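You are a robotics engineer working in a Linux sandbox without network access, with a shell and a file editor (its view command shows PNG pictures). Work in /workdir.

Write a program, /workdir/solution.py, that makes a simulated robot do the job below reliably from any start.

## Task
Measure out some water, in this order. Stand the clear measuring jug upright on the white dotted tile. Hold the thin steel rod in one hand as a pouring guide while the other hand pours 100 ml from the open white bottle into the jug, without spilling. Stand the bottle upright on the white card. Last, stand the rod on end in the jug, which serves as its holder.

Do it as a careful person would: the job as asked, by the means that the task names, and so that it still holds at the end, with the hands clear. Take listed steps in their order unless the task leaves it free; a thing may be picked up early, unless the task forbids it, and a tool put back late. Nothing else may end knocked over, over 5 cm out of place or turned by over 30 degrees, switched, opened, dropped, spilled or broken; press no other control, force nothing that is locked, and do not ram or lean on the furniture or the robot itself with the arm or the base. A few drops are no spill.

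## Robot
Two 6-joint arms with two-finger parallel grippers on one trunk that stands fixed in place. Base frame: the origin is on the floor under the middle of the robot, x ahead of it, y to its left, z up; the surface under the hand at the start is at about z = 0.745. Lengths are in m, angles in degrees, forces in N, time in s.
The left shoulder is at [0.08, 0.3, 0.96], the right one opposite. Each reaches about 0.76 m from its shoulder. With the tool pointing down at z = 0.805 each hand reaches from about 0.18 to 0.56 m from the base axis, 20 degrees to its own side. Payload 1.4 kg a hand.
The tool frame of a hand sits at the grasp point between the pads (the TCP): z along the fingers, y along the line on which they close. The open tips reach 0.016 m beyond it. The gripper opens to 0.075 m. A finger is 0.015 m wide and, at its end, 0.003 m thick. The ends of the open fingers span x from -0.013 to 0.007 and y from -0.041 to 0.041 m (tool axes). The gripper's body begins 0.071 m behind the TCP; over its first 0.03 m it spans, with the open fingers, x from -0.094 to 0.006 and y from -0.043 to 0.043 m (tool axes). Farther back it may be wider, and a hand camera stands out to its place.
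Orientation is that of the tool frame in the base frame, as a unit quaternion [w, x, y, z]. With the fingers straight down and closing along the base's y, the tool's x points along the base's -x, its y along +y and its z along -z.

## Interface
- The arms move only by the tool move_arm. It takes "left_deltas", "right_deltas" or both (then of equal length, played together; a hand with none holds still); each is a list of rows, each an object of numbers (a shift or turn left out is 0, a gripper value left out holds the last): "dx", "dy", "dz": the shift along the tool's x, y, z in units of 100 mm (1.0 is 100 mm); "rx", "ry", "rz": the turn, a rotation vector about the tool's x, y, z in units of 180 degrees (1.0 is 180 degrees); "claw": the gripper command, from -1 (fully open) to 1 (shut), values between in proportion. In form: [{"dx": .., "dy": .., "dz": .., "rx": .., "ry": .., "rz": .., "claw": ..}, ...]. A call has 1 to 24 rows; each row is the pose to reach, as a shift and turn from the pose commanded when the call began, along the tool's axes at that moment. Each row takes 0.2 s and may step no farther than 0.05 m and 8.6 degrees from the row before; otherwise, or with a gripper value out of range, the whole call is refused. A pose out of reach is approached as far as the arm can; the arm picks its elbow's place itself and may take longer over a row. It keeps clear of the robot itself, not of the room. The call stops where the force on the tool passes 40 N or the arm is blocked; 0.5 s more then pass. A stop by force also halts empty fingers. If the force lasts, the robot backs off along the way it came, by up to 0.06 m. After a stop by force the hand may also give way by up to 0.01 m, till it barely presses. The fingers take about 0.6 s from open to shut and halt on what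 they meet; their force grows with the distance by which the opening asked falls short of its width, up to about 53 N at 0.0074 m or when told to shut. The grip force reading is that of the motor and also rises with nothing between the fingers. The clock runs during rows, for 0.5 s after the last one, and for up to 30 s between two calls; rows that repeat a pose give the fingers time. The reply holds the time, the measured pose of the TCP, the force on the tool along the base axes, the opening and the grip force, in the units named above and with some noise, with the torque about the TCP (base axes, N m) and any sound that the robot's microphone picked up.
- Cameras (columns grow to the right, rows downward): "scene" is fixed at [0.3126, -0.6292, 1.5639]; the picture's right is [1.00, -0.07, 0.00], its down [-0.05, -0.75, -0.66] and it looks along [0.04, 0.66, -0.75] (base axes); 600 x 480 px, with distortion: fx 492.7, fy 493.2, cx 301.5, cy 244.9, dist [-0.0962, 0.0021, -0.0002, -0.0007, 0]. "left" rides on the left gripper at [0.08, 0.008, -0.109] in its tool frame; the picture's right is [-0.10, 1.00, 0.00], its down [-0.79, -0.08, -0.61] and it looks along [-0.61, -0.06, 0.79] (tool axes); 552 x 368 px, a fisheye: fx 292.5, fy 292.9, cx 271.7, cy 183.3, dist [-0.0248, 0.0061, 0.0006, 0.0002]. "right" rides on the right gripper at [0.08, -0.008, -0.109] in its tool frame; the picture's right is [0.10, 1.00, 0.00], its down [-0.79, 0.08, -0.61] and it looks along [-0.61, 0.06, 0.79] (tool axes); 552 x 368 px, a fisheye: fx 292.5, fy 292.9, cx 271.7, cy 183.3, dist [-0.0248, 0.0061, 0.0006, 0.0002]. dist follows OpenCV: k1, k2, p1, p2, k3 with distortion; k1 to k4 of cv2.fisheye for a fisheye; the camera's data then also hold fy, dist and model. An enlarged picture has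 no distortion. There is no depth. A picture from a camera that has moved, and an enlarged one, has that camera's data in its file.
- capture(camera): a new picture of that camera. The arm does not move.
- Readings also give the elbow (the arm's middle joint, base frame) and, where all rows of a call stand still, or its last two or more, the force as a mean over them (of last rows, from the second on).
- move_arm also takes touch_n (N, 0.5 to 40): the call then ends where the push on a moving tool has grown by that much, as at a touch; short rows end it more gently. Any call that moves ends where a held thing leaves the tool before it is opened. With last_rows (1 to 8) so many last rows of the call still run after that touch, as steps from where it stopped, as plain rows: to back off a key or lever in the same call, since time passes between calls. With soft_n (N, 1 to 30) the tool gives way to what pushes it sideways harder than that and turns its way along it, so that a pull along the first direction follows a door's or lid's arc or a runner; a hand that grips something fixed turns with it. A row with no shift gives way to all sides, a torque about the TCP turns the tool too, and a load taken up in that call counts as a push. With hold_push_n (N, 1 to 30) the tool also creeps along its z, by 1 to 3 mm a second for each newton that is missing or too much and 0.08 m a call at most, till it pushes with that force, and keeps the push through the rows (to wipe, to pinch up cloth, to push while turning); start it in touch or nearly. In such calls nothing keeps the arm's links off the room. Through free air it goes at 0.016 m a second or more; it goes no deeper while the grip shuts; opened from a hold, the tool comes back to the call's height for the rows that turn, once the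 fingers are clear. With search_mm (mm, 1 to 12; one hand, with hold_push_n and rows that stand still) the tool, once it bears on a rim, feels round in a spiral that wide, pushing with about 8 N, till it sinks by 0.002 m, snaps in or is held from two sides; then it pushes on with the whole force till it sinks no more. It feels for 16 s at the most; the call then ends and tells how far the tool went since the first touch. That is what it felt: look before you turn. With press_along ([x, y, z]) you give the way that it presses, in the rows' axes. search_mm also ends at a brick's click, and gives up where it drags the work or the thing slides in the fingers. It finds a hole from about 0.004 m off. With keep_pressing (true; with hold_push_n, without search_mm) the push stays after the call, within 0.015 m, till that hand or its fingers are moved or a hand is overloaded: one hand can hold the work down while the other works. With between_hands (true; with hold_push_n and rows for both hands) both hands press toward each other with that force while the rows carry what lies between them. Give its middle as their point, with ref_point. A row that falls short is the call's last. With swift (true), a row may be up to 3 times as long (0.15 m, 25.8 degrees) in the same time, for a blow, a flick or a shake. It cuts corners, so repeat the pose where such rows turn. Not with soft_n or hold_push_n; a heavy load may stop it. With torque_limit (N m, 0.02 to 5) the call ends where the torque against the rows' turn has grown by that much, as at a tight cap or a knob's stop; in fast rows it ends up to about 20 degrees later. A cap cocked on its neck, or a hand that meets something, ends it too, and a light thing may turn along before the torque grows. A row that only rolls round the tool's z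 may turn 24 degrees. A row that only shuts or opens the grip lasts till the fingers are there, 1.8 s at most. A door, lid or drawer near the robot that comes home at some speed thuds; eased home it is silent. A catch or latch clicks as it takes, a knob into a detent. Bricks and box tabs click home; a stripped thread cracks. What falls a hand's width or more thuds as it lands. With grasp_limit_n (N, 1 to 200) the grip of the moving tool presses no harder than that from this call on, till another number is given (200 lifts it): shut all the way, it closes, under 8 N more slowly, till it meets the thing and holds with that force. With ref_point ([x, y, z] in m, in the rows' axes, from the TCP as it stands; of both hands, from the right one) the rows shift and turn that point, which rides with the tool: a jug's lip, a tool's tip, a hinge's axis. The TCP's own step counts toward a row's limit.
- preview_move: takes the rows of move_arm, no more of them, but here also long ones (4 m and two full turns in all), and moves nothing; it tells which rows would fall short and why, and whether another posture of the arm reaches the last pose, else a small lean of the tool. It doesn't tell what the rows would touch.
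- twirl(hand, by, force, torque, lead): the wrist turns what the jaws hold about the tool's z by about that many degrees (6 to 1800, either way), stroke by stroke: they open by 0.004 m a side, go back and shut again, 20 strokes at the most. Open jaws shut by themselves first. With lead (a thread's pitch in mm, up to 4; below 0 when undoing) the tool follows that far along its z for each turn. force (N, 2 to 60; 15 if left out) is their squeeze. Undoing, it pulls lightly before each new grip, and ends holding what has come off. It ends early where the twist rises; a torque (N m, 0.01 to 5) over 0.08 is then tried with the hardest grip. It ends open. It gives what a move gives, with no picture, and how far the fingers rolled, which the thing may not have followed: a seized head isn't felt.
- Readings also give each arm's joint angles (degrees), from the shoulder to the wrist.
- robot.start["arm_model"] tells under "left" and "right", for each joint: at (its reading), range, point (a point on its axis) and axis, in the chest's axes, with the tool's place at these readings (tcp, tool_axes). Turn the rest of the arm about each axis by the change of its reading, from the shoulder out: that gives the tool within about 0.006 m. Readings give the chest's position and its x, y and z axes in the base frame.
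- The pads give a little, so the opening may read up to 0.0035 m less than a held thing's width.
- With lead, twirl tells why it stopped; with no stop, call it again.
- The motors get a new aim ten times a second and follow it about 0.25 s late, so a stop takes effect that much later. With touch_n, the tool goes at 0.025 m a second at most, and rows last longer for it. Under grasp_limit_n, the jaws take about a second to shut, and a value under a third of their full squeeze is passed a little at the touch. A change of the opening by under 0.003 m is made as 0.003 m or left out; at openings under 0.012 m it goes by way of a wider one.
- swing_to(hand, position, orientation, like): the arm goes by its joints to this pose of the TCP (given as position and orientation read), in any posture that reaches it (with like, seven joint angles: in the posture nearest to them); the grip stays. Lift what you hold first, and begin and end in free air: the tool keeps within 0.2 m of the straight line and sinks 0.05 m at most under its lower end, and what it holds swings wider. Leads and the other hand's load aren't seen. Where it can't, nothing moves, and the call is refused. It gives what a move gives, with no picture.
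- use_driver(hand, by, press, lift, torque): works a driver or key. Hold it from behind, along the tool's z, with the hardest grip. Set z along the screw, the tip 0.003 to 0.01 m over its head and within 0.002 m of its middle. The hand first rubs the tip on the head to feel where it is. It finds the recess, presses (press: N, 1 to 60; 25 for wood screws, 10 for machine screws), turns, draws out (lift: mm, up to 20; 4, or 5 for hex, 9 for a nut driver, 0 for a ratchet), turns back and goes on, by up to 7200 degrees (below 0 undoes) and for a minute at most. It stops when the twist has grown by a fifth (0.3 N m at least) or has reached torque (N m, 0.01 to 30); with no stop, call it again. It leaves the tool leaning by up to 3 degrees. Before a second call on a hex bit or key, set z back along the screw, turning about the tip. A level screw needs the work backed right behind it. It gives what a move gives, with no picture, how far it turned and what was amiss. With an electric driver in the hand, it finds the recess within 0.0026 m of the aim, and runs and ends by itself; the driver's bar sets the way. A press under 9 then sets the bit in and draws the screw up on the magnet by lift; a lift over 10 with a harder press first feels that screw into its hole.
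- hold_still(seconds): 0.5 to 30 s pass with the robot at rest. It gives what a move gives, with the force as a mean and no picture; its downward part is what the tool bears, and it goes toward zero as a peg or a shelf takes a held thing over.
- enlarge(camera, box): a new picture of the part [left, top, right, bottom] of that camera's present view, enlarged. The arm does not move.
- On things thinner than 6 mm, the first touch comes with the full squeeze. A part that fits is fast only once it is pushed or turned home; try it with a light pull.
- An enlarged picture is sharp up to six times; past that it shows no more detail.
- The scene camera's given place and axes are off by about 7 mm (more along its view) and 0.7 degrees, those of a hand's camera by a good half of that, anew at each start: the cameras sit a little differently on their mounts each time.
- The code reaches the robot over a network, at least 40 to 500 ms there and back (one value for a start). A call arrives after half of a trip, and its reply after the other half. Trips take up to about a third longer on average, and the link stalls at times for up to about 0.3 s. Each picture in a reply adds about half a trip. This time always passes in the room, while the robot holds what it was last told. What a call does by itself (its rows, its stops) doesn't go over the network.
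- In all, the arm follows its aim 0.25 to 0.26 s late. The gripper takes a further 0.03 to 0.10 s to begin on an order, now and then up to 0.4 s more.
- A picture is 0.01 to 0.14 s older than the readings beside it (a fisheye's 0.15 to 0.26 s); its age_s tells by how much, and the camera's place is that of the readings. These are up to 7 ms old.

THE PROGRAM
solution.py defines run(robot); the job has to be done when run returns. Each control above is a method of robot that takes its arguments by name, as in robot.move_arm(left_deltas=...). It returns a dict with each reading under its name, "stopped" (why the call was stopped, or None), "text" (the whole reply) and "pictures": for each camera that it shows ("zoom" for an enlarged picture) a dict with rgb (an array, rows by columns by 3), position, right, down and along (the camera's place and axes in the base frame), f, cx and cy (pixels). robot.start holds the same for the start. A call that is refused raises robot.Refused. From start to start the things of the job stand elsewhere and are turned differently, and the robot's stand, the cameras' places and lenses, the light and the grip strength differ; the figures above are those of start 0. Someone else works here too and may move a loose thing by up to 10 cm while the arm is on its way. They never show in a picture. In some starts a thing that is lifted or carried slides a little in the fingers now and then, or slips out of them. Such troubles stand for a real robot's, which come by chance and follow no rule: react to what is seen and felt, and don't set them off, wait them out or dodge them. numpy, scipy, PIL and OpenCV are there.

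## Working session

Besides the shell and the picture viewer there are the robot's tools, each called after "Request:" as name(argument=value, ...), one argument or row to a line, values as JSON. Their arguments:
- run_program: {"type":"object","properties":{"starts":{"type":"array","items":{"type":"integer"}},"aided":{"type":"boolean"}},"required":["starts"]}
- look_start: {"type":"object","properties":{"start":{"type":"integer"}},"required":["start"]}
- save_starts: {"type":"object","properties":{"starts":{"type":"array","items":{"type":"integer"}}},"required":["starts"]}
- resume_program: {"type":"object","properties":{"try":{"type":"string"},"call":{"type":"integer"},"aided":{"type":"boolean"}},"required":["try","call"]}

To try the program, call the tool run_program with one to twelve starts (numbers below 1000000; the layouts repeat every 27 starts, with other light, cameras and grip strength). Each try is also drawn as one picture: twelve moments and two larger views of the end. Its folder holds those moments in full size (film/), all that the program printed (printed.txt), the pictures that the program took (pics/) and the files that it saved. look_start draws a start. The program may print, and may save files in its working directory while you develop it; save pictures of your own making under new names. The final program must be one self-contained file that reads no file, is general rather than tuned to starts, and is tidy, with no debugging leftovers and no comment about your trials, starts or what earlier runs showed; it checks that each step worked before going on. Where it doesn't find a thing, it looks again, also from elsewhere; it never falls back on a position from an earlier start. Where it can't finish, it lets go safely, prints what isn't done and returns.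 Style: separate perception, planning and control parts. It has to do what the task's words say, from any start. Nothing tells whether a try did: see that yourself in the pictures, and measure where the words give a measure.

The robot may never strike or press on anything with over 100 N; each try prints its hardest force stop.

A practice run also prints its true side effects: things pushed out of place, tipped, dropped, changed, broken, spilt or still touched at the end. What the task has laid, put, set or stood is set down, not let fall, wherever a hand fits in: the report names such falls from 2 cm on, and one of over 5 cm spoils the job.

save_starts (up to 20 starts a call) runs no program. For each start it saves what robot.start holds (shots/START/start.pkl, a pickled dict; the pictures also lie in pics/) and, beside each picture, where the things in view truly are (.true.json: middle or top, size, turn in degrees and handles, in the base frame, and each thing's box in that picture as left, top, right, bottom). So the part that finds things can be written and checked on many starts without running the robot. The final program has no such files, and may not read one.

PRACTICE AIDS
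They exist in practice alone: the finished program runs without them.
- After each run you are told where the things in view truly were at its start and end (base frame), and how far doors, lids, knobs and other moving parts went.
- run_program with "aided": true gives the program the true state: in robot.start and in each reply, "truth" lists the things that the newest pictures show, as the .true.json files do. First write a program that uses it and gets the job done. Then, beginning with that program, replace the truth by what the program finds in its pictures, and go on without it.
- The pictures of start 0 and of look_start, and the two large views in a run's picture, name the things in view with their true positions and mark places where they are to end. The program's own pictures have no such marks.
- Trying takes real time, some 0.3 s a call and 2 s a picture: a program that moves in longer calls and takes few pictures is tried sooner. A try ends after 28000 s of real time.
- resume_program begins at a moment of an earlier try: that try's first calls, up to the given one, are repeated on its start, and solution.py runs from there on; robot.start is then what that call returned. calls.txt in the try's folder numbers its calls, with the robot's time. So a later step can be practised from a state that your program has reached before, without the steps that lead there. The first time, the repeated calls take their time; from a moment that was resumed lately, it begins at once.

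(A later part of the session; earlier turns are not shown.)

```bash
cd /workdir && cat src/10_geometry.py src/20_model.py; cat dev/rec.py; cat dev/ed.py
```

```text
# ======================================================================================
# Geometry
# ======================================================================================

UP = np.array([0.0, 0.0, 1.0])
X, Y, Z = 0, 1, 2


def norm(v):
    return np.linalg.norm(v, axis=-1)


def unit(v):
    v = np.asarray(v, float)
    return v / np.maximum(norm(v), 1e-12)[..., None]


def wrap(angle):
    return (angle + math.pi) % (2 * math.pi) - math.pi


def heading(angle):
    """Level unit vector(s) at this angle from the x axis."""
    return np.stack([np.cos(angle), np.sin(angle), np.zeros_like(angle, float)], -1)


def shift(v):
    v = np.asarray(v, float)
    out = np.broadcast_to(np.eye(4), v.shape[:-1] + (4, 4)).copy()
    out[..., :3, 3] = v
    return out


def turn(axis, angle):
    """Rotation(s) about a coordinate axis."""
    out = np.broadcast_to(np.eye(4), np.shape(angle) + (4, 4)).copy()
    j, k = (axis + 1) % 3, (axis + 2) % 3
    out[..., j, j] = out[..., k, k] = np.cos(angle)
    out[..., k, j] = np.sin(angle)
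    out[..., j, k] = -np.sin(angle)
    return out


def twist(rotation_vector, translation=(0.0, 0.0, 0.0)):
    out = shift(translation)
    out[..., :3, :3] = Rotation.from_rotvec(np.array(rotation_vector, float)).as_matrix()
    return out


def rotation_vector(pose):
    return Rotation.from_matrix(pose[..., :3, :3]).as_rotvec()


def yaw_of(pose):
    return math.atan2(pose[1, 0], pose[0, 0])


def tilt_of(pose):
    """Angle of the pose's z axis from the vertical."""
    return np.arccos(np.clip(pose[..., 2, 2], -1, 1))


def raised(pose, height):
    return shift(height * UP) @ pose


def backed(pose, distance):
    return pose @ shift(-distance * UP)


def inverse(pose):
    return np.linalg.inv(pose)


def apply(pose, points):
    return np.asarray(points, float) @ pose[:3, :3].T + pose[:3, 3]


def difference(a, b):
    """Turn and shift that take pose b to pose a, along the base axes."""
    return rotation_vector(a @ inverse(b)), a[..., :3, 3] - b[..., :3, 3]


def blend(a, b, share):
    (spin, way), share = difference(b, a), np.asarray(share)[..., None]
    out = twist(spin * share, 0 * way * share) @ a
    out[..., :3, 3] = a[..., :3, 3] + way * share
    return out


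def line(a, b, step=0.01, swing=rad(3)):
    """Poses along the straight way from a to b, without a itself."""
    spin, way = difference(b, a)
    count = max(1, math.ceil(max(norm(way) / step, norm(spin) / swing)))
    return blend(a, b, np.arange(1, count + 1) / count)


def polyline(poses, step=0.01, swing=rad(3)):
    return np.concatenate([line(a, b, step, swing) for a, b in zip(poses, poses[1:])])


def grid(*axes):
    """All combinations of the given values, one flat array for each axis."""
    return [a.ravel() for a in np.meshgrid(*axes, indexing="ij")]


def ring(centre, radius, count=24):
    return np.asarray(centre, float) + radius * heading(np.arange(count) * 2 * math.pi / count)


def sheet(pose, reach, step):
    """Square array of points in the xy plane of this pose."""
    ticks = np.arange(-round(reach / step), round(reach / step) + 1) * step
    x, y = np.meshgrid(ticks, ticks)
    return apply(pose, np.stack([x, y, 0 * x], -1))


# ======================================================================================
# Arm model
# ======================================================================================

SIDES = {"left": 1, "right": -1}
FULL_GAP = 0.075
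# Joints: base yaw, shoulder, elbow, wrist pitch, wrist yaw, roll.
JOINT_PLACES = np.array([[0, 0, 0], [0.02, 0, 0], [0, 0, 0.264], [0.245, 0, 0.06], [0.074, 0, 0], [0, 0, 0]])
JOINT_AXES = (Z, Y, Y, Y, Z, X)
JOINT_ZEROS = np.array([0, 0, math.pi / 2, 0, 0, 0])
# The limits keep away from the stretched elbow and from the wrist's singular posture.
JOINT_LOW = rad([-140, -84, 34, -85, -77, -116])
JOINT_HIGH = rad([140, 114, 171, 85, 77, 116])
FLANGE_TO_TOOL = turn(Y, math.pi / 2) @ shift([0.044, 0, 0.1663])
LINK_MASSES = ((1, (0, 0, 0.13), 1.4), (2, (0.12, 0, 0.055), 1.0), (3, (0.06, 0, 0.05), 0.45),
               (4, (0, 0, 0), 0.4), (5, (-0.044, 0, -0.1), 0.7))
JOINT_FLEX = rad([0, 0.036, 0, 0.39, 0, 0])  # per N m
JOINT_PLAY = rad([0, 0.21, 0.2, 0.12, 0.17, 0])
# Expected size of the errors: base turn and shift, joint zeros, camera turn and shift.
ERROR_SIZES = np.r_[rad([0.3, 1, 0.6]), 0.014, 0.004, 0.004, rad([0.1, 0.6, 0.8, 3, 2, 3]),
                    rad([0.3, 0.3, 0.3]), 0.003, 0.003, 0.005]


def tool_pose(position, azimuth, pitch, roll=0.0):
    """Tool that points towards the azimuth, pitched down; at roll 0 its camera is on the lower side."""
    return shift(position) @ turn(Z, azimuth) @ turn(Y, pitch) @ turn(X, roll) @ turn(Y, math.pi / 2)


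def link_frames(base, joints):
    """Frames of the six links, the last being the tool: (..., 6, 4, 4)."""
    joints = np.asarray(joints) - JOINT_ZEROS
    frames, frame = [], base
    for i in range(6):
        frame = frame @ shift(JOINT_PLACES[i]) @ turn(JOINT_AXES[i], joints[..., i])
        frames.append(frame)
    frames[-1] = frames[-1] @ FLANGE_TO_TOOL
    return np.stack(frames, -3)


def solve_joints(base, tool):
    """Closed-form inverse kinematics with the elbow up; NaN where the arm is too short."""
    flange = inverse(base) @ tool @ inverse(FLANGE_TO_TOOL)
    yaw = np.arctan2(flange[..., 1, 3], flange[..., 0, 3])
    flange = turn(Z, -yaw) @ flange
    pitch = np.arctan2(-flange[..., 2, 0], flange[..., 0, 0])
    wrist_yaw = np.arcsin(np.clip(flange[..., 1, 0], -1, 1))
    rest = turn(Z, -wrist_yaw) @ turn(Y, -pitch) @ flange
    roll = np.arctan2(rest[..., 2, 1], rest[..., 1, 1])
    out = flange[..., 0, 3] - JOINT_PLACES[1, 0] - JOINT_PLACES[4, 0] * np.cos(pitch)
    high = flange[..., 2, 3] + JOINT_PLACES[4, 0] * np.sin(pitch)
    upper, fore = norm(JOINT_PLACES[2]), norm(JOINT_PLACES[3])
    cosine = (out ** 2 + high ** 2 - upper ** 2 - fore ** 2) / (2 * upper * fore)
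    bend = np.arccos(np.where(np.abs(cosine) <= 1, cosine, np.nan))
    shoulder = np.arctan2(out, high) - np.arctan2(fore * np.sin(bend), upper + fore * np.cos(bend))
    elbow = bend + math.atan2(JOINT_PLACES[3, 2], JOINT_PLACES[3, 0])
    return np.stack([yaw, shoulder, elbow, wrap(pitch - shoulder - elbow + math.pi / 2), wrist_yaw, roll], -1)


class ArmModel:
    """Relates what an arm reads to where it truly is."""

    def __init__(self, name, camera_mount):
        self.name = name
        self.read_base = shift([0.06, 0.3 * SIDES[name], 0.96])
        self.read_mount = camera_mount
        self.set_errors(np.zeros(len(ERROR_SIZES)))

    def set_errors(self, errors):
        self.errors = errors
        self.base = self.read_base @ twist(errors[0:3], errors[3:6])
        self.zeros = errors[6:12]
        self.mount = self.read_mount @ twist(errors[12:15], errors[15:18])

    def sag(self, joints):
        frames = link_frames(self.read_base, joints)
        torque = np.zeros(np.shape(joints))
        for link, centre, mass in LINK_MASSES:
            place = frames[..., link, :3, :3] @ np.array(centre, float) + frames[..., link, :3, 3]
            for i in range(1, min(link, 4) + 1):
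                moment = np.cross(place - frames[..., i, :3, 3], -9.81 * mass * UP)
                torque[..., i] += (moment * frames[..., i, :3, JOINT_AXES[i]]).sum(-1)
        return JOINT_FLEX * torque + JOINT_PLAY * np.tanh(torque / 0.08)

    def true_joints(self, read_tool):
        joints = solve_joints(self.read_base, read_tool)
        return joints + self.zeros + self.sag(joints)

    def read_tool(self, joints):
        joints = joints - self.zeros
        return link_frames(self.read_base, joints - self.sag(joints))[..., 5, :, :]

    def frames(self, joints):
        return link_frames(self.base, joints)

    def tool(self, joints):
        return self.frames(joints)[..., 5, :, :]

    def solve(self, tool):
        return solve_joints(self.base, tool)

    def slack(self, joints):
        """Angle left to the nearest joint limit; negative if out of reach."""
        joints = joints - self.zeros
        return np.nan_to_num(np.minimum(joints - JOINT_LOW, JOINT_HIGH - joints).min(-1), nan=-1.0)


def calibrate(models, sightings):
    """Fit the arms' errors to sightings of the tile's dots, each a view and the pose found in it.

    Returns the pose of the dots, up to a half turn, and each sighting's misfit.
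    """
    first = sightings[0][1]
    joints, in_camera = [], []
    for view, pose in sightings:
        read = solve_joints(view.model.read_base, view.read_tool)
        joints.append(read + view.model.sag(read))
        in_camera.append(inverse(view.pose) @ pose @ turn(Z, 0.0 if pose[:3, 0] @ first[:3, 0] > 0 else math.pi))
    joints, in_camera = np.array(joints), np.array(in_camera)

    def dots_pose(values):
        return shift([values[-3], values[-2], TILE_TOP]) @ turn(Z, values[-1])

    def misfits(values):
        rows = np.zeros((len(sightings), 6))
        for model, errors in zip(models, values[:-3].reshape(len(models), -1)):
            model.set_errors(errors * ERROR_SIZES)
            own = np.array([view.model is model for view, _ in sightings])
            spin, way = difference(model.tool(joints[own] + model.zeros) @ model.mount @ in_camera[own], dots_pose(values))
            rows[own] = np.c_[spin / rad(0.13), way / 0.0007]
        return rows

    guess = np.r_[np.zeros(len(ERROR_SIZES) * len(models)), first[:2, 3], yaw_of(first)]
    values = least_squares(lambda v: np.r_[misfits(v).ravel(), v[:-3]], guess, x_scale="jac").x
    return dots_pose(values), np.sqrt((misfits(values) ** 2).mean(1))




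# ---- dev recorder
import pickle as _pickle, time as _time, os as _os, traceback as _tb
np.set_printoptions(precision=4,suppress=True,linewidth=170)
_REC={'views':[],'calls':0,'truth':None,'tag':'','t':0,'off':np.zeros(3)}
_N=dict(jug='measuring jug',tile='calibration tile',bottle='water bottle',card='index card',rod='extension bar',cap='bottle cap')
_call=Link.call
def _rec_call(self,name,**a):
    _REC['calls']+=1
    try: r=_call(self,name,**a)
    except Trouble as e: _p('  [stop]',e);raise
    _REC['t']=r.get('time',_REC.get('t'))
    if r.get('truth'):
        _REC['truth']={**(_REC['truth'] or {}),**{t['name']:dict(t,call=_REC['calls']) for t in r['truth']}}
    if 'sound' in r['text'] or 'hear' in r['text']: print('  [sound]',_REC['calls'],[l for l in r['text'].split('\n') if 'sound' in l or 'hear' in l])
    return r
Link.call=_rec_call
_vinit=View.__init__
def _rec_view(self,picture,model,gap):
    _vinit(self,picture,model,gap)
    p={k:v for k,v in picture.items() if k!='rgb'};p['png']=cv2.imencode('.png',picture['rgb'])[1];j=_REC.get('job')
    self.index=len(_REC['views'])
    _REC['views'].append(dict(picture=p,hand=model.name,gap=gap,errors=model.errors.copy(),mount=model.read_mount,truth=_REC['truth'],call=_REC['calls'],tag=_REC['tag'],t=_REC.get('t'),
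        scene=j and dict(j.scene.poses),edge=j and j.scene.bench_edge,held=j and {a.name:(a.held,a.in_hand,a.pose) for a in j.arms}))
View.__init__=_rec_view
def _vs(name,pose):
    "believed middle minus truth (mm), after the gauge offset"
    t=(_REC['truth'] or {}).get(_N[name])
    if not t: return ''
    m=middle_of(name,pose)+(pose[:3,0]*.0143 if name=='jug' else 0)
    yaw=np.degrees(math.atan2(pose[1,2],pose[0,2]) if name=='rod' else yaw_of(pose))
    return f"err {((m-_REC['off']-t['centre'])*1e3).round(0)} yaw {yaw:.0f}/{t['yaw']:.0f} tilt {np.degrees(tilt_of(pose)):.1f}/{t['tilt']}"+('' if t.get('call')==_REC['calls'] else ' (old)')
def _wrap(owner,n,after=None):
    f=getattr(owner,n) if not isinstance(owner,dict) else owner[n]
    def g(*a,**k):
        r=f(*a,**k);after(r,*a);return r
    setattr(owner,n,g) if not isinstance(owner,dict) else owner.__setitem__(n,g)
def _p(*a): print(f"[{_REC['calls']} t{_REC['t']:.0f} v{len(_REC['views'])-1}]",*a)
_G=globals()
_wrap(_G,'find',lambda r,n,v,s:_p('find',n,len(v),f'{r[1]:.2f}',_vs(n,r[0])))
_wrap(_G,'jug_turn',lambda r,*a:_p('  turn',_vs('jug',r)))
_wrap(_G,'find_in_hand',lambda r,n,v,tool,g:_p('in hand',n,f'{r[1]:.2f}','change',(difference(r[0],g)[1]*1e3).round(1),np.degrees(difference(r[0],g)[0]).round(1),_vs(n,tool@r[0])))
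_wrap(_G,'calibrate',lambda r,m,s:_p('calibrate',len(s),r[1].max().round(1),np.median(r[1]).round(1)))
def _tile(r,*a):
    if _REC['truth'] and not _REC['off'].any(): _REC['off']=np.r_[r[:2,3]-_REC['truth'][_N['tile']]['centre'][:2],0]
    _p('tile',_REC['off'].round(4),_vs('tile',r))
_wrap(_G,'tile_from_dots',_tile)
_wrap(Arm,'grip',lambda r,a,*k:_p('grip',a.name,k,a.gap,a.reading('grip_force'),a.reading('wrist_force')))
_wrap(WaterGauge,'__init__',lambda r,g,*a:_p('gauge usable',g.usable.sum()))
_wrap(WaterGauge,'level',lambda r,g,rd,pat:r is not None and _p('level',f"tilt {np.degrees(tilt_of(_REC['job'].right.aim@_REC['job'].right.in_hand)):.1f}",f'{jug_volume(r):.1f} ml',[f'{jug_volume(d):.1f}/{s*1e3:.3f}' for d,s in rd]))
_wrap(_G,'find_rod_in_jug',lambda r,v,j,g:_p('rod in jug',f'{r[1]:.2f}',_vs('rod',r[0])))
_wrap(_G,'still_there',lambda r,n,v,s:_p('still there',n,r))
_wrap(_G,'plan_rod_shift',lambda r,*a:_p('rod shift',r is not None))
_wrap(_G,'plan_rod_rest',lambda r,s,j,ih:_p('rod rest',r and np.degrees(tilt_of(np.array(r)@ih)).round()))
_wrap(Job,'choose_pour',lambda r,j:_p('pour',f'bearing {np.degrees(r[0].bearing):.0f} back {r[0].back} slant {np.degrees(tilt_of(r[1]@j.left.in_hand)):.0f}','bottle',np.degrees(tilt_of(j.right.in_hand)).round(),j.right.pose[2,0].round(1)))
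for _n in ('get_bearings','stand_jug','take_rod','take_bottle','line_up','dose','stand_bottle','stand_rod'): _wrap(Job,_n,lambda r,j,*a,n=_n:_p('== done',n))
_ginit=Cell.__init__
def _init(self,robot): _ginit(self,robot);_REC['job']=self
Cell.__init__=_init
_run=run
def run(robot):
    t=_time.time()
    if robot.start.get('truth'): _REC['truth']={x['name']:x for x in robot.start['truth']}
    try: _run(robot)
    except Exception: print(_tb.format_exc())
    finally:
        _pickle.dump(_REC['views'],open('views.pkl','wb'));print('real time',round(_time.time()-t),'cpu',round(_time.process_time()),'calls',_REC['calls'],'pictures',len(_REC['views']),'MB',__import__('resource').getrusage(0).ru_maxrss//1024)
def sub(f,a,b,n=1):
    p='/workdir/src/'+f if not f.startswith('/') else f;s=open(p).read();assert s.count(a)>=1,(f,a);assert n!=1 or s.count(a)==1,(f,a,s.count(a));open(p,'w').write(s.replace(a,b))
def between(f,a,b,new):
    p='/workdir/src/'+f if not f.startswith('/') else f;s=open(p).read();i=s.index(a);j=s.index(b,i);open(p,'w').write(s[:i]+new+s[j:])
```

```bash
cd /workdir && cat src/30_views.py src/32_tile.py src/34_outlines.py src/38_water.py; cat dev/lib.py dev/plan4.py dev/q11.py
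```

```text
# ======================================================================================
# Perception: pictures
# ======================================================================================

def gripper_outlines(gap):
    """Convex pieces of the gripper that its own camera sees, in the tool frame."""
    pieces = [[(x, y, z) for x in (-0.094, 0.006) for y in (-0.047, 0.047) for z in (-0.1, -0.069)]]
    for side in (-1, 1):
        shape = [(0.006, 0, 0.016), (-0.008, 0, 0.016), (0.006, 0.005, 0.016), (0.006, 0.011, -0.012),
                 (0.006, 0.027, -0.048), (0.006, 0.028, -0.07), (0.006, -0.001, -0.07), (-0.05, -0.001, -0.04)]
        pieces.append([(x, side * (gap / 2 + y), z) for x, y, z in shape])
    return [np.array(piece) for piece in pieces]


class View:
    """A picture from a hand's camera, with the camera's true pose."""

    def __init__(self, picture, model, gap):
        self.rgb = picture["rgb"]
        self.size = np.array(self.rgb.shape[1::-1])
        self.focal = np.array([picture["f"], picture.get("fy", picture["f"])])
        self.centre = np.array([picture["cx"], picture["cy"]])
        self.fisheye = np.array(picture["dist"], float) if picture.get("model") == "fisheye" else None
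        self.model, self.gap, self.fields = model, gap, {}
        self.read_tool = camera_pose(picture) @ inverse(model.read_mount)
        self.locate()

    def locate(self):
        self.tool = self.model.tool(self.model.true_joints(self.read_tool))
        self.pose = self.tool @ self.model.mount
        self.eye = self.pose[:3, 3]
        self.free = np.ones(self.rgb.shape[:2], np.uint8)
        for piece in gripper_outlines(self.gap):
            self.hide(apply(self.tool, piece), 0.002)

    def hide(self, points, margin=0.0):
        """Mark the convex outline of these points as not to be used."""
        pixels = self.project(points)
        if np.isfinite(pixels).all():
            outline = cv2.convexHull(np.clip(pixels, -5000, 5000).astype(np.int32))
            width = round(2 * margin * self.focal[0] / norm(points.mean(0) - self.eye))
            cv2.fillConvexPoly(self.free, outline, 0)
            cv2.polylines(self.free, [outline], True, 0, max(1, min(width, 100)))

    def project(self, points):
        local = (np.asarray(points, float) - self.eye) @ self.pose[:3, :3]
        if self.fisheye is None:
            scale = 1 / np.where(local[..., 2] > 0.005, local[..., 2], np.nan)
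        else:
            off_axis = norm(local[..., :2]) + 1e-12
            angle = np.arctan2(off_axis, local[..., 2])
            scale = angle * np.polyval([*self.fisheye[::-1], 1], np.minimum(angle, 1.6) ** 2) / off_axis
        return self.centre + self.focal * local[..., :2] * scale[..., None]

    def normalised(self, pixels):
        flat = (np.asarray(pixels, float).reshape(-1, 2) - self.centre) / self.focal
        if self.fisheye is None:
            return flat
        return cv2.fisheye.undistortPoints(flat[:, None], np.eye(3), self.fisheye)[:, 0]

    def rays(self, pixels):
        flat = self.normalised(pixels)
        return unit(np.c_[flat, np.ones(len(flat))] @ self.pose[:3, :3].T)

    def on_level(self, pixels, height):
        rays = self.rays(pixels)
        return self.eye + rays * ((height - self.eye[2]) / rays[:, 2:])

    def usable(self, pixels):
        inside = ((pixels >= 1) & (pixels <= self.size - 2)).all(-1)
        if self.fisheye is not None:
            inside &= norm(pixels - self.centre) < 1.02 * self.focal[0]
        index = np.where(inside[..., None], pixels + 0.5, 0).astype(int)
        return inside & (self.free[index[..., 1], index[..., 0]] > 0)

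    def box_round(self, points):
        """Square part of this picture that holds the points, as far as they are in it."""
        pixels = np.clip(self.project(points), 0, self.size)
        low, high = np.nanmin(pixels, 0), np.nanmax(pixels, 0)
        side = int(np.clip((high - low).max(), self.size[0] / 6, self.size[1]))
        corner = np.clip((low + high - side) / 2, 0, self.size - side).astype(int)
        return [int(v) for v in (*corner, *(corner + side))]


def camera_pose(picture):
    pose = shift(picture["position"])
    pose[:3, :3] = Rotation.from_matrix(np.array([picture["right"], picture["down"], picture["along"]]).T).as_matrix()
    return pose


def sample(image, pixels):
    """Bilinear look-up in an image at an array of pixel positions."""
    flat = np.nan_to_num(pixels, nan=-1.0).astype(np.float32).reshape(-1, 2)
    count = len(flat)
    flat = np.pad(flat, ((0, -count % 1024), (0, 0))).reshape(-1, 1024, 2)
    values = cv2.remap(image, flat, None, cv2.INTER_LINEAR, borderMode=cv2.BORDER_REPLICATE)
    return values.reshape((-1,) + image.shape[2:])[:count].reshape(pixels.shape[:-1] + image.shape[2:])


def blur(image, sigma):
    return cv2.GaussianBlur(image, (0, 0), sigma)


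def grey(view):
    return view.rgb.astype(np.float32).mean(2)


# ======================================================================================
# Perception: the tile
# ======================================================================================

DOT_PITCH, DOT_RADIUS = 0.012, 0.0023
TILE_DOTS = np.array([[(i - 3) * DOT_PITCH, (j - 2.5) * DOT_PITCH, 0] for i in range(7) for j in range(6)])
TILE_MIDDLE = np.array([0, -0.0085, 0])  # from the middle of the dots, towards the lettering


def dark_spots(view, near, reach=0.12, step=0.0005):
    """Places, level with the tile's top, of spots that look like its dots."""
    points = sheet(shift([near[0], near[1], TILE_TOP]), reach, step)
    pixels = view.project(points)
    light = blur(np.log(sample(grey(view), pixels) + 10), 0.7 * DOT_RADIUS / step)
    xx, yy, xy = (cv2.Sobel(light, cv2.CV_32F, *order, scale=0.25) for order in ((2, 0), (0, 2), (1, 1)))
    strength = ((xx + yy) / 2 - np.hypot((xx - yy) / 2, xy)) * (DOT_RADIUS / step) ** 2
    peaks = (strength == cv2.dilate(strength, np.ones((13, 13)))) & (strength > 0.03) & view.usable(pixels)
    return points[peaks][np.argsort(-strength[peaks])[:150]]


def dot_lattice(spots):
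    """Places of all of TILE_DOTS, up to a half turn, if enough of the spots lie in that pattern."""
    places = spots[:, :2]
    apart = norm(places[:, None] - places)
    for seed in np.argsort(np.abs(np.sort(apart, 1)[:, 1:5] - DOT_PITCH).sum(1))[:15]:
        steps = places[np.argsort(apart[seed])[1:5]] - places[seed]
        areas = steps[0, 0] * steps[:, 1] - steps[0, 1] * steps[:, 0]
        if not 0.6 < areas.max() / DOT_PITCH ** 2 < 1.6:
            continue
        cells = (places - places[seed]) @ np.linalg.inv(np.array([steps[0], steps[areas.argmax()]]))
        for reach, slack in ((1, 0.25), (2, 0.25), (3, 0.15), (6, 0.12), (6, 0.1)):
            whole = np.round(cells)
            fits = (np.abs(cells - whole).max(1) < slack) & (np.abs(whole).max(1) <= reach)
            mapping = cv2.findHomography(places[fits], whole[fits])[0] if fits.sum() >= 6 else None
            if mapping is None:
                break
            cells = cv2.perspectiveTransform(places[None], mapping)[0]
        else:
            pattern = TILE_DOTS[:, :2] / DOT_PITCH + [3, 2.5]
            trials = np.array([turned + [i, j] for turned in (pattern, pattern[:, ::-1] * [-1, 1])
                               for i in range(-6, 7) for j in range(-6, 7)])
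            counts = (norm(trials[:, :, None] - whole[fits]) < 0.1).any(2).sum(1)
            second, best = np.argsort(counts)[-2:]
            if counts[best] >= max(30, counts[second] + 3):
                found = cv2.perspectiveTransform(trials[best][None], np.linalg.inv(mapping))[0]
                return np.c_[found, spots[0, 2] + 0 * found[:, 0]]
    return None


def dot_offsets(image, pixels_of):
    """How far each dot lies from where it is expected, and how dark it is against the tile.

    pixels_of gives the pixels at which points in the frame of the dots are expected.
    """
    window = sheet(np.eye(4), 0.0048, 0.0003).reshape(-1, 3)
    window = window[norm(window) < 0.0048]
    rim = norm(window) > 0.0038
    plane = np.c_[window[:, :2], np.ones(len(window))]
    light = sample(image, pixels_of(TILE_DOTS[:, None] + window))
    dark = 1 - light / np.maximum(light[:, rim] @ np.linalg.pinv(plane[rim]).T @ plane.T, 1)
    depth = np.percentile(dark, 93, axis=1, keepdims=True)
    weight = np.clip(dark / np.maximum(depth, 1e-3), 0.25, 0.75) - 0.25 + 1e-9
    offsets = weight @ window / weight.sum(1, keepdims=True)
    inside = norm(window - offsets[:, None]) < DOT_RADIUS
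    is_round = np.abs(2 * weight - inside).sum(1) < 0.5 * inside.sum(1)
    return offsets, np.where(is_round, depth[:, 0], 0)


def pose_from_dots(view, dots, pixels):
    flat = view.normalised(pixels)
    _, spin, way = cv2.solvePnP(dots, flat, np.eye(3), None, flags=cv2.SOLVEPNP_IPPE)
    spin, way = cv2.solvePnPRefineLM(dots, flat, np.eye(3), None, spin, way)
    return view.pose @ twist(spin.ravel(), way.ravel())


def find_dots(view, near):
    """Pose of the tile's dots, up to a half turn, or None."""
    spots = dark_spots(view, near)
    dots = dot_lattice(spots) if len(spots) >= 30 else None
    if dots is None:
        return None
    pose, image = pose_from_dots(view, TILE_DOTS, view.project(dots)), grey(view)
    for slack in (0.001, 0.0004, 0.00025):
        offsets, depth = dot_offsets(image, lambda points: view.project(apply(pose, points)))
        pixels = view.project(apply(pose, TILE_DOTS + offsets))
        good = (depth > 0.05) & (norm(offsets) < slack) & view.usable(pixels)
        if good.sum() < 28:
            return None
        pose = pose_from_dots(view, TILE_DOTS[good], pixels[good])
    return pose


def lettering_evidence(view, dots):
    """Positive if the tile reaches farther beyond its dots on the side of TILE_MIDDLE than on the other."""
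    strips = np.array([[(x, y, 0) for x in np.linspace(-0.04, 0.04, 17)] for y in (-0.055, 0.055)])
    light = np.median(sample(grey(view), view.project(apply(dots, strips))), 1)
    return math.log((light[0] + 1) / (light[1] + 1))


def tile_from_dots(dots, views, before=None):
    """Pose of the tile's top, given that of its dots up to a half turn, and perhaps where it was before."""
    dots = shift([*dots[:2, 3], TILE_TOP]) @ turn(Z, yaw_of(dots))
    evidence = sum(np.clip(lettering_evidence(view, dots), -0.5, 0.5) for view in views)
    if before is not None and norm(apply(before, -TILE_MIDDLE) - dots[:3, 3]) < 0.006:
        evidence += 2 * before[:3, 0] @ dots[:3, 0]
    return dots @ turn(Z, 0.0 if evidence > 0 else math.pi) @ shift(TILE_MIDDLE)


# ======================================================================================
# Perception: matching the outlines of round things
# ======================================================================================

def edge_field(view, spread):
    """Direction of the edges as a doubled angle, faint edges counting almost as much as strong ones."""
    if spread not in view.fields:
        light = blur(np.log(grey(view) + 12), 1.0 if view.fisheye is not None else 1.5)
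        dx, dy = cv2.Scharr(light, cv2.CV_32F, 1, 0), cv2.Scharr(light, cv2.CV_32F, 0, 1)
        power = dx * dx + dy * dy
        noise = 10 * np.percentile(power[view.free > 0], 35) + 1e-6
        view.fields[spread] = blur(np.dstack([dx * dx - dy * dy, 2 * dx * dy]) / (power + noise)[..., None], spread)
    return view.fields[spread]


@dataclass
class Lathe:
    """A thing that is round about its z axis."""
    sides: tuple  # straight stretches of its outline: radius, height, radius, height, number of points
    rims: tuple = ()  # circles: radius, height, number of points, whether the far half shows too

    def outline(self, eyes):
        """Points (n, m, 3) on the outline seen from these places, and the outline's direction there."""
        distance, azimuth = norm(eyes[:, :2])[:, None], np.arctan2(eyes[:, 1], eyes[:, 0])[:, None]
        points, tangents = [], []
        for r0, z0, r1, z1, count in self.sides:
            slope, share = (r1 - r0) / (z1 - z0), (np.arange(count) + 0.5)[:, None] / count
            half = np.arccos(np.clip((r0 + slope * (eyes[:, 2:] - z0)) / distance, -1, 1))
            for out in (heading(azimuth - half), heading(azimuth + half)):
                points.append((r0 + share * (r1 - r0)) * out + (z0 + share * (z1 - z0)) * UP)
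                tangents.append(np.broadcast_to(slope * out + UP, points[-1].shape))
        for radius, height, count, whole in self.rims:
            angles = azimuth + ((np.arange(count) + 0.5) / count - 0.5) * (2 * math.pi if whole else rad(140))
            points.append(radius * heading(angles) + height * UP)
            tangents.append(heading(angles + math.pi / 2))
        return np.concatenate(points, 1), np.concatenate(tangents, 1)


@dataclass
class Rectangle:
    half: np.ndarray

    def outline(self, eyes):
        corners = np.array([(1, 1, 0), (-1, 1, 0), (-1, -1, 0), (1, -1, 0)]) * [*self.half, 0]
        sides = np.roll(corners, -1, 0) - corners
        points = (corners + np.linspace(0.05, 0.95, 12)[:, None, None] * sides).reshape(-1, 3)
        return np.tile(points, (len(eyes), 1, 1)), np.tile(unit(sides), (len(eyes), 12, 1))


def edge_match(view, points, tangents, blur_size):
    """For each row of points: the summed agreement with the picture's edges, and how many points show."""
    pixels = view.project(points)
    along = np.nan_to_num(unit(view.project(points + 0.001 * tangents) - pixels))
    spread = blur_size * view.focal[0] / norm(points.reshape(-1, 3).mean(0) - view.eye)
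    edges = sample(edge_field(view, max(0.5, 2 ** (round(2 * math.log2(spread)) / 2))), pixels)
    match = edges[..., 0] * (along[..., 1] ** 2 - along[..., 0] ** 2) - edges[..., 1] * 2 * along[..., 0] * along[..., 1]
    shows = view.usable(pixels)
    return (match * shows).sum(-1), shows.sum(-1)


def outline_score(shape, poses, views, blur_size):
    """Mean agreement of the pictures with the shape at each of the poses; what is hidden counts against it."""
    total, shown = 0.0, 0
    for view in views:
        turns, places = poses[:, :3, :3], poses[:, :3, 3]
        points, tangents = shape.outline(((view.eye - places)[:, None] @ turns)[:, 0])
        back = np.swapaxes(turns, 1, 2)
        match, count = edge_match(view, points @ back + places[:, None], tangents @ back, blur_size)
        total, shown = total + match, shown + count
    return total / (shown + 0.25 * points.shape[1] * math.sqrt(len(views)))


def fit(shape, views, guess, reach, frame=None, caution=0.004):
    """The pose near the guess at which the shape matches the pictures best, and how well it does.

    reach tells how far it may turn about, and shift along, the axes of the frame; going that far costs the caution.
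    """
    frame = shift(guess[:3, 3]) if frame is None else frame
    reach = np.array(reach, float)
    count = 40 + 12 * np.count_nonzero(reach) ** 2

    def poses(values):
        return frame @ twist(values[:, :3] * reach[:3], values[:, 3:] * reach[3:]) @ inverse(frame) @ guess

    middle, spread = np.zeros(6), 0.3 * np.eye(6)
    for blur_size in np.geomspace(max(0.001, reach[3:].max() / 4), 0.0005, 11):
        trials = RANDOM.multivariate_normal(middle, spread, count)
        scores = outline_score(shape, poses(trials), views, blur_size) - caution * (trials ** 2).sum(1)
        best = trials[np.argsort(-scores)[:count // 8]]
        middle, spread = best.mean(0), 0.25 * spread + 0.9 * np.cov(best.T)
    pose = poses(middle[None])
    return pose[0], outline_score(shape, pose, views, 0.0007)[0]


# ======================================================================================
# Perception: the water
# ======================================================================================

WATER_INDEX = 1.333


def jug_volume(depth):
    """Millilitres that the jug holds at this depth."""
    return 1e6 * math.pi * depth * (0.0474 + 0.0355 * depth) ** 2


def seen_through_water(points, eye, depth):
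    """Where on their own level the points seem to lie when a sheet of water covers them."""
    out, height = points[..., :2] - eye[:2], eye[2] - points[..., 2:]
    slope = norm(out)[..., None] / height
    for _ in range(3):
        stretch = height / (height - depth + depth / np.sqrt(WATER_INDEX ** 2 + (WATER_INDEX ** 2 - 1) * slope ** 2))
        slope = stretch * norm(out)[..., None] / height
    return np.concatenate([eye[:2] + stretch * out, points[..., 2:]], -1)


class WaterGauge:
    """Tells the water's depth from how it magnifies the tile's dots for a camera that keeps its place."""

    def __init__(self, view, dots, jug, depth):
        self.dots, self.bias = dots, np.zeros_like(TILE_DOTS)
        self.depth = self.first_depth = depth
        self.zeros = [0.0]  # what it showed, beyond the first depth, while no water had run
        for _ in range(3):
            offsets, contrast = self.offsets(view, depth)
            self.bias = self.bias + offsets
        places = apply(dots, TILE_DOTS)
        entry = places + (view.eye - places) * 0.02 / (view.eye[2] - TILE_TOP)
        under_water = np.maximum(norm((places - jug[:3, 3])[:, :2]), norm((entry - jug[:3, 3])[:, :2])) < 0.0425
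        self.usable = under_water & (contrast > 0.1) & (norm(offsets) < 0.0001) & view.usable(view.project(places))

    def expected(self, view, points, depth):
        return seen_through_water(apply(self.dots, points), view.eye, depth)

    def offsets(self, view, depth):
        return dot_offsets(grey(view), lambda points: view.project(self.expected(view, points + self.bias[:, None], depth)))

    def measure(self, view):
        """The depth, and how far the dots stray from it, which tells of ripples; None if they do not show."""
        depth = self.depth
        for _ in range(4):
            offsets, contrast = self.offsets(view, depth)
            good = self.usable & (contrast > 0.1)
            if good.sum() < 8:
                return None
            per_depth = (self.expected(view, TILE_DOTS, depth + 0.001) - self.expected(view, TILE_DOTS, depth)) / 0.001
            causes = np.stack([per_depth @ self.dots[:3, :3], np.cross(UP, TILE_DOTS), *np.eye(3)[:2, None] + 0 * TILE_DOTS], -1)
            weight = np.ones(good.sum())
            for _ in range(5):
                rows = np.vstack([(causes[good] * weight[:, None, None]).reshape(-1, 4), 0.1 * np.eye(4)[2:]])
                values = np.linalg.lstsq(rows, np.r_[(offsets[good] * weight[:, None]).ravel(), 0, 0], rcond=None)[0]
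                stray = norm(offsets[good] - causes[good] @ values)
                weight = 1 / np.hypot(1, stray / (1.5 * np.median(stray) + 1e-6))
            depth = float(np.clip(depth + values[0], -0.003, 0.05))
        self.depth = depth
        return depth, np.median(stray)

    def level(self, readings, patient):
        """The depth that these readings agree on; None if it is worth waiting for the water to calm down."""
        depths, strays = np.array(readings[-4 if patient else -8:]).T
        calm, rise = strays < 0.00003, depths[-1] - self.first_depth
        if calm.all() and abs(rise) < 0.001:
            self.zeros.append(rise)
        elif patient and not (calm.sum() == 4 and np.ptp(depths) < 0.0008):
            return None
        return float(np.median(depths) - np.median(self.zeros[-4:]))


import glob,pickle,sys,os
for _f in sorted(glob.glob('/workdir/src/[0-6]*.py')): exec(compile(open(_f).read(),_f,'exec'))
from common import tile as montage
np.set_printoptions(precision=4,suppress=True,linewidth=170)
def load(run,final=True):
    d=glob.glob(f'/workdir/runs/{run}*')[0] if not run.startswith('/') else run
    L=pickle.load(open(d+'/views.pkl','rb'));last={r['hand']:r['errors'] for r in L};out=[]
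    for r in L:
        m=ArmModel(r['hand'],r['mount']);m.set_errors(last[r['hand']] if final else r['errors'])
        p=dict(r['picture']);p['rgb']=cv2.imdecode(p['png'],1);v=View(p,m,r['gap']);v.tag=r['tag'];v.truth=r['truth'];v.call=r['call'];v.index=len(out);out.append(v)
    return out
def bgr(v,mask=False):
    im=v.rgb[:,:,::-1].copy()
    if mask:
        cv2.drawContours(im,cv2.findContours(v.free,1,1)[0],-1,(255,0,255),1)
    cv2.putText(im,str(v.index),(4,14),0,.5,(0,255,255));return im
def dots(im,v,pts,col=(0,0,255),s=1):
    for u in v.project(np.reshape(pts,(-1,3))):
        if np.isfinite(u).all() and np.abs(u).max()<5000: cv2.circle(im,tuple(((u+.5)*s*16-8).astype(int)),8,col,-1,cv2.LINE_AA,4)
    return im

def true_pose(T,name):
    n=dict(jug='measuring jug',tile='calibration tile',bottle='water bottle',card='index card',rod='extension bar',cap='bottle cap')[name];t=T[n]
    z=dict(tile=TILE_TOP,card=CARD_TOP,rod=BENCH+.008,cap=BENCH).get(name,t['foot_top_z'][0])
    P=shift([*t['centre'][:2],z])@turn(Z,rad(t['yaw']))
    return P@shift([-.0143,0,0]) if name=='jug' else P
def loadcal(run):
    """views recalibrated with the present code, gauge shifted onto the truth"""
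    d=glob.glob(f'/workdir/runs/{run}*')[0] if not run.startswith('/') else run
    V=load(d,False);M={}
    for v in V: v.model=M.setdefault(v.model.name,v.model)
    T={}
    for v in V[::-1]: T.update(v.truth or {})
    f=d+'/recal.pkl'
    if not os.path.exists(f):
        for m in M.values(): m.set_errors(np.zeros(18))
        S=[];c=true_pose(T,'tile')[:3,3]
        for v in V:
            if v.tag=='cal' and v.fisheye is None:
                v.locate();P=find_dots(v,c)
                if P is not None: S.append((v,P))
        P,mis=calibrate(list(M.values()),S)
        if mis.max()>2.5:
            S.pop(mis.argmax());P,mis=calibrate(list(M.values()),S)
        off=min([apply(P,s*TILE_MIDDLE)-c for s in (1,-1)],key=lambda o:-1) if math.cos(yaw_of(P)-yaw_of(true_pose(T,'tile')))>0 else apply(P,-TILE_MIDDLE)-c
        print('gauge',off.round(4),mis.max().round(1))
        for m in M.values(): m.errors[3:6]-=off
        pickle.dump({h:m.errors for h,m in M.items()},open(f,'wb'))
    for h,e in pickle.load(open(f,'rb')).items(): M[h].set_errors(e)
    for v in V: v.locate()
    return V,T
def heat(a,lo=None,hi=None):
    lo=np.nanmin(a) if lo is None else lo;hi=np.nanmax(a) if hi is None else hi
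    return cv2.applyColorMap(np.clip(np.nan_to_num((a-lo)/(hi-lo))*255,0,255).astype(np.uint8),cv2.COLORMAP_INFERNO)
def true_pose(T,name):
    n=dict(jug='measuring jug',tile='calibration tile',bottle='water bottle',card='index card',rod='extension bar',cap='bottle cap')[name];t=T[n]
    if name=='rod': return lying_rod(t['centre'],rad(t['yaw']))
    z=dict(tile=TILE_TOP,card=CARD_TOP,cap=BENCH).get(name,t['foot_top_z'][0])
    P=shift([*t['centre'][:2],z])@turn(Z,rad(t['yaw']))
    return P@shift([-.0143,0,0]) if name=='jug' else P
def err(a,b):
    s,w=difference(a,b);return f'{(w*1e3).round(1)} {np.degrees(norm(s)):.1f}deg'
from plan3 import *
def arm_ob(h,tool,gap,name=None,ih=None):
    s=Space(M[h],hand_balls(gap),[]);s=loaded(s,name,ih) if name else s
    return s.as_obstacle(M[h].solve(tool))
def whole(sc):
    t=time.time();out=[]
    J={h:plan_jug_grasp(sp(h,sc,['jug']),sc['jug'],sc.place('tile')) for h in SIDES}
    if not any(J.values()): return ['JUG FAIL']
    h=max(J,key=lambda h:J[h][0]+.3*(h=='left') if J[h] else 0);g=J[h][1];Q=plan_set_down(sp(h,sc,['jug']),'jug',inverse(g),raised(sc['jug'],CARRY)@g,sc.place('tile'))
    if Q is None: return ['JUGWAY FAIL']
    sc.poses['jug']=Q[1]@inverse(g);out+=[h[0]]
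    S=sp('left',sc,['rod']);R=plan_rod_raising(S,sc['rod'])
    if R is None:
        Q=plan_rod_shift(S,sc);out+=['shift', 'FAIL' if Q is None else f'{norm(difference(Q[0],Q[1])[1]):.2f}']
    del sc.poses['rod']
    S=sp('right',sc,['bottle']);Ts=bottle_grasps(S,sc['bottle'],sc.place('card'))
    if not Ts: return out+['GRASP FAIL']
    bp=sc.poses.pop('bottle');dots=apply(sc.dots(),TILE_DOTS);dots=dots[norm(dots-sc.place('jug'))<.04]
    best=None
    for k,T in enumerate(Ts):
        P=guided_pours(sp('left',sc,[],False),sp('right',sc,[],False),sc['jug'],inverse(T)@bp,ROD_IN_LINE,dots)
        if best is None or len(P)>len(best[1]): best=(T,P,k)
        if len(P)>=3: break
    T,P,k=best;out+=[f'grasp#{k} {np.degrees(math.asin(-T[2,2])):.0f} {"up" if T[2,0]>0 else "dn"} n{len(P)}']
    if not P: return out+['POUR FAIL']
    pour,b2,G=P[0];rod=G@ROD_IN_LINE;out+=[f'bearing {np.degrees(pour.bearing):.0f} slant {np.degrees(tilt_of(rod)):.0f}']
    L=loaded(sp('left',sc,[],False),'rod',ROD_IN_LINE);out+=[f'entry {L.room(line(G,backed(G,ROD_ENTRY))).min():.3f}']
    S=loaded(sp('right',sc,[],False),'bottle',b2).with_obstacles(arm_ob('left',backed(G,ROD_ENTRY),.011,'rod',ROD_IN_LINE))
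    up=pour.bottle(0.)@inverse(b2);w=S.level_way(raised(T,CARRY),up);out+=['way',len(w) if w else 'FAIL']
    Q=plan_set_down(S,'bottle',b2,up,sc.place('card'));out+=['card',f'{Q[0]:.1f} {len(Q[2])}' if Q else 'FAIL']
    sc.poses['bottle']=shift(sc.place('card'))
    Q=plan_rod_rest(sp('left',sc),sc['jug'],ROD_IN_LINE)
    if Q is None: out+=['rest FAIL']
    else:
        a,r=np.array(Q)@ROD_IN_LINE;top=apply(r,[0,0,.143]);out+=[f'rest lean {np.degrees(tilt_of(r)):.0f}/{np.degrees(tilt_of(a)):.0f} gap {JUG_RIM-ROD_RADIUS-norm((top-sc.place("jug"))[:2]):.3f}']
    return out+[f'{time.time()-t:.1f}s']
if __name__=='__main__':
  for s in (map(int,sys.argv[1:]) if len(sys.argv)>1 else range(27)): print(s,*whole(scene_of(s)),flush=True)
from lib import *
for s in (34,44):
    d=f'/workdir/runs/019_start{s}';L=pickle.load(open(d+'/views.pkl','rb'));V=load(d)
    # recalibrate
    Ms={};S=[]
    for v in V: v.model=Ms.setdefault(v.model.name,v.model)
    T={}
    for v in V[::-1]: T.update(v.truth or {})
    for v in V:
        if v.fisheye is None:
            v.locate();P=find_dots(v,true_pose(T,'tile')[:3,3])
            if P is not None: S.append((v,P))
    P,mis=calibrate(list(Ms.values()),S)
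    for v in V: v.locate()
    W=[v for v in V if v.fisheye is not None]
    sc=Scene(find_bench_edge(W));sc.poses['tile']=tile_from_dots(P,[v for v,_ in S]);off=sc.place('tile')-true_pose(T,'tile')[:3,3]
    for n in ('jug','bottle','card','rod','cap'): sc.poses[n]=shift(off)@true_pose(T,n)
    print(s,'edge',sc.bench_edge,off,{h:m.errors[3:6] for h,m in Ms.items()},{h:np.degrees(m.zeros).round(1) for h,m in Ms.items()})
    for yaw in (0,math.pi):
      for e in (sc.bench_edge,sc.bench_edge+.02):
        s2=Scene(e,dict(sc.poses));s2.poses['jug']=sc['jug']@turn(Z,yaw)
        print(' ',yaw,e,[(lambda p:p and round(float(p[0]),2))(plan_jug_grasp(Space(m,hand_balls(.075),obstacles(s2,['jug'])),s2['jug'],s2.place('tile'))) for m in Ms.values()])
    pickle.dump((sc.bench_edge,sc.poses,{h:(m.read_mount,m.errors) for h,m in Ms.items()}),open(f'/tmp/sc{s}.pkl','wb'))
```

```bash
cd /workdir && ls runs/019_start30 | head; grep -h "meet" runs/*/printed.txt | grep stop | cut -c1-260; head -c 900 runs/019_start30/calls.txt; cat dev/q10.py; cat dev/plan3.py | head -30
```

```text
calls.txt
film
film.png
pics
printed.txt
solution.py
views.pkl
[508 t764 v204]   [stop] move_arm: right hand out of reach, approached as far as the arm can: row 16 (row 16: the arm would meet the other arm; short by 0.007 m and 2.0 degrees)
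[515 t787 v206]   [stop] move_arm: right hand out of reach, approached as far as the arm can: row 3 (row 3: the arm would meet the other arm; short by 0.029 m and 4.0 degrees)
[528 t809 v212]   [stop] move_arm: right hand out of reach, approached as far as the arm can: row 13 (row 13: the arm would meet the other arm; short by 0.006 m and 3.0 degrees)
[531 t821 v212]   [stop] move_arm: right hand out of reach, approached as far as the arm can: row 18 (row 18: the arm would meet the other arm; short by 0.005 m and 1.0 degrees)
[581 t903 v231]   [stop] move_arm: left hand out of reach, approached as far as the arm can: row 2 (row 2: the arm would meet the other arm; short by 0.027 m and 6.0 degrees)
[427 t660 v175]   [stop] move_arm: right hand out of reach, approached as far as the arm can: row 1 (row 1: the arm would meet the other arm; short by 0.006 m and 1.0 degrees)
[196 t313 v92]   [stop] move_arm: right hand out of reach, approached as far as the arm can: row 21 (row 21: the arm would meet the other arm; short by 0.006 m and 1.0 degrees)
1 1.1 s hold_still
2 1.1 s capture
3 1.2 s capture
4 3.8 s move_arm
5 7.4 s move_arm
6 7.4 s capture
7 7.5 s capture
8 8.7 s move_arm
9 10.6 s move_arm
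10 10.7 s capture
11 13.1 s move_arm
12 13.2 s capture
13 15.6 s move_arm
14 16.8 s move_arm
15 18.5 s move_arm
16 18.5 s capture
17 20.8 s move_arm
18 20.9 s capture
19 22.9 s move_arm
20 25.0 s move_arm
21 25.0 s capture
22 25.1 s enlarge
23 27.2 s move_arm
24 30.7 s move_arm
25 30.8 s capture
26 30.9 s enlarge
27 33.3 s move_arm
28 33.4 s capture
29 33.5 s enlarge
30 36.2 s move_arm
31 36.2 s capture
32 36.3 s enlarge
33 38.6 s move_arm
34 38.6 s capture
35 38.7 s enlarge
36 41.4 s move_arm
37 41.5 s capture
38 41.6 s enlarge
39 44.0 s move_arm
40 44.1 s capture
41 44.2 s enlarge
42 46.1 s move_arm
43 46.1 s capture
44 46.2 s enlarge
45 51.7 s move_arm
46 54.3 s move_arm
47 54.3 s capture
48 54.4 s enlarge
49 56.5 s move_arm
50 56.5 s from lib import *
rows=[]
for s,idx in ((29,(56,57,58,59,60,61)),(36,(54,55,56,57,58,60)),(48,(60,61,62,63,63,63))):
    V=load(f'019_start{s}');L=pickle.load(open(f'/workdir/runs/019_start{s}/views.pkl','rb'))
    rows.append(np.hstack([cv2.resize(bgr(V[i]),(330,220),interpolation=cv2.INTER_AREA) for i in idx]))
    for i in idx:
        h=L[i]['held']['left'];t=V[i].truth;j=t['measuring jug'];print(s,i,V[i].model.name,h[0],h[2][:3,3].round(3),h[0] and (h[2]@h[1])[:3,3].round(3),'true jug',j['centre'],j['foot_top_z'],j['tilt'],j['call']==V[i].call,'tile',t['calibration tile']['centre'][:2])
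cv2.imwrite('/tmp/m.png',np.vstack(rows))
from lib import *
from common import truth
import time
def scene_of(s):
    T=truth(s);sc=Scene(T['bottle cap']['centre'][0]-.34);sc.poses={n:true_pose(T,n) for n in ('jug','tile','bottle','card','rod','cap')};return sc
_v=load('007')
M={h:[x.model for x in _v if x.model.name==h][0] for h in SIDES}
for m in M.values(): m.set_errors(np.zeros(18))
def park(h): return tool_pose([.27,.33*SIDES[h],1.0],-rad(20)*SIDES[h],rad(78))
def sp(h,sc,without=(),other=True):
    o='left' if h=='right' else 'right'
    return Space(M[h],hand_balls(.075),obstacles(sc,without)+[Space(M[o],hand_balls(.075),[]).as_obstacle(M[o].solve(park(o)))]*other)
if __name__=='__main__':
  for s in range(27):
    sc=scene_of(s);t=time.time()
    J={h:plan_jug_grasp(sp(h,sc,['jug']),sc['jug'],sc.place('tile')) for h in SIDES};out=[f"{h[0]}{J[h][0] if J[h] else 0:.1f}" for h in SIDES]
    h=max(J,key=lambda h:J[h][0] if J[h] else 0);g=J[h][1];_,tool,way=plan_set_down(sp(h,sc,['jug']),'jug',inverse(g),raised(sc['jug'],CARRY)@g,sc.place('tile'))
    sc.poses['jug']=tool@inverse(g);out+=[f"yaw{np.degrees(yaw_of(sc['jug'])):4.0f} n{len(way)} {time.time()-t:.1f}s"];t=time.time()
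    S=sp('left',sc,['rod']);R=plan_rod_raising(S,sc['rod'])
    if R is None:
        Q=plan_rod_shift(S,sc);out+=['shift',None if Q is None else f"{norm(difference(Q[0],Q[1])[1]):.2f} {np.degrees(norm(difference(Q[0],Q[1])[0])):.0f}"]
    out+=[f'{time.time()-t:.1f}s'];t=time.time()
    del sc.poses['rod']
    b=inverse(tool_pose([0,0,.08],0,rad(25)));S=sp('right',sc,['bottle'],False);P=pours(S,sc['jug'],b);out+=[len(P),f'{time.time()-t:.1f}s'];t=time.time()
    rod=shift([0,0,PAD_DEPTH+ROD_PINCH])@turn(Y,math.pi);dots=apply(sc['tile']@shift(-TILE_MIDDLE),TILE_DOTS);dots=dots[norm(dots-sc.place('jug'))<.04]
    F=[]
    for score,pour,bh in P[::2]:
        G=plan_guide(sp('left',sc,['bottle'],False),loaded(S,'bottle',bh),pour,bh,rod,dots)
        if G: F.append((score+G[0],score,pour,G))
    if F:
```

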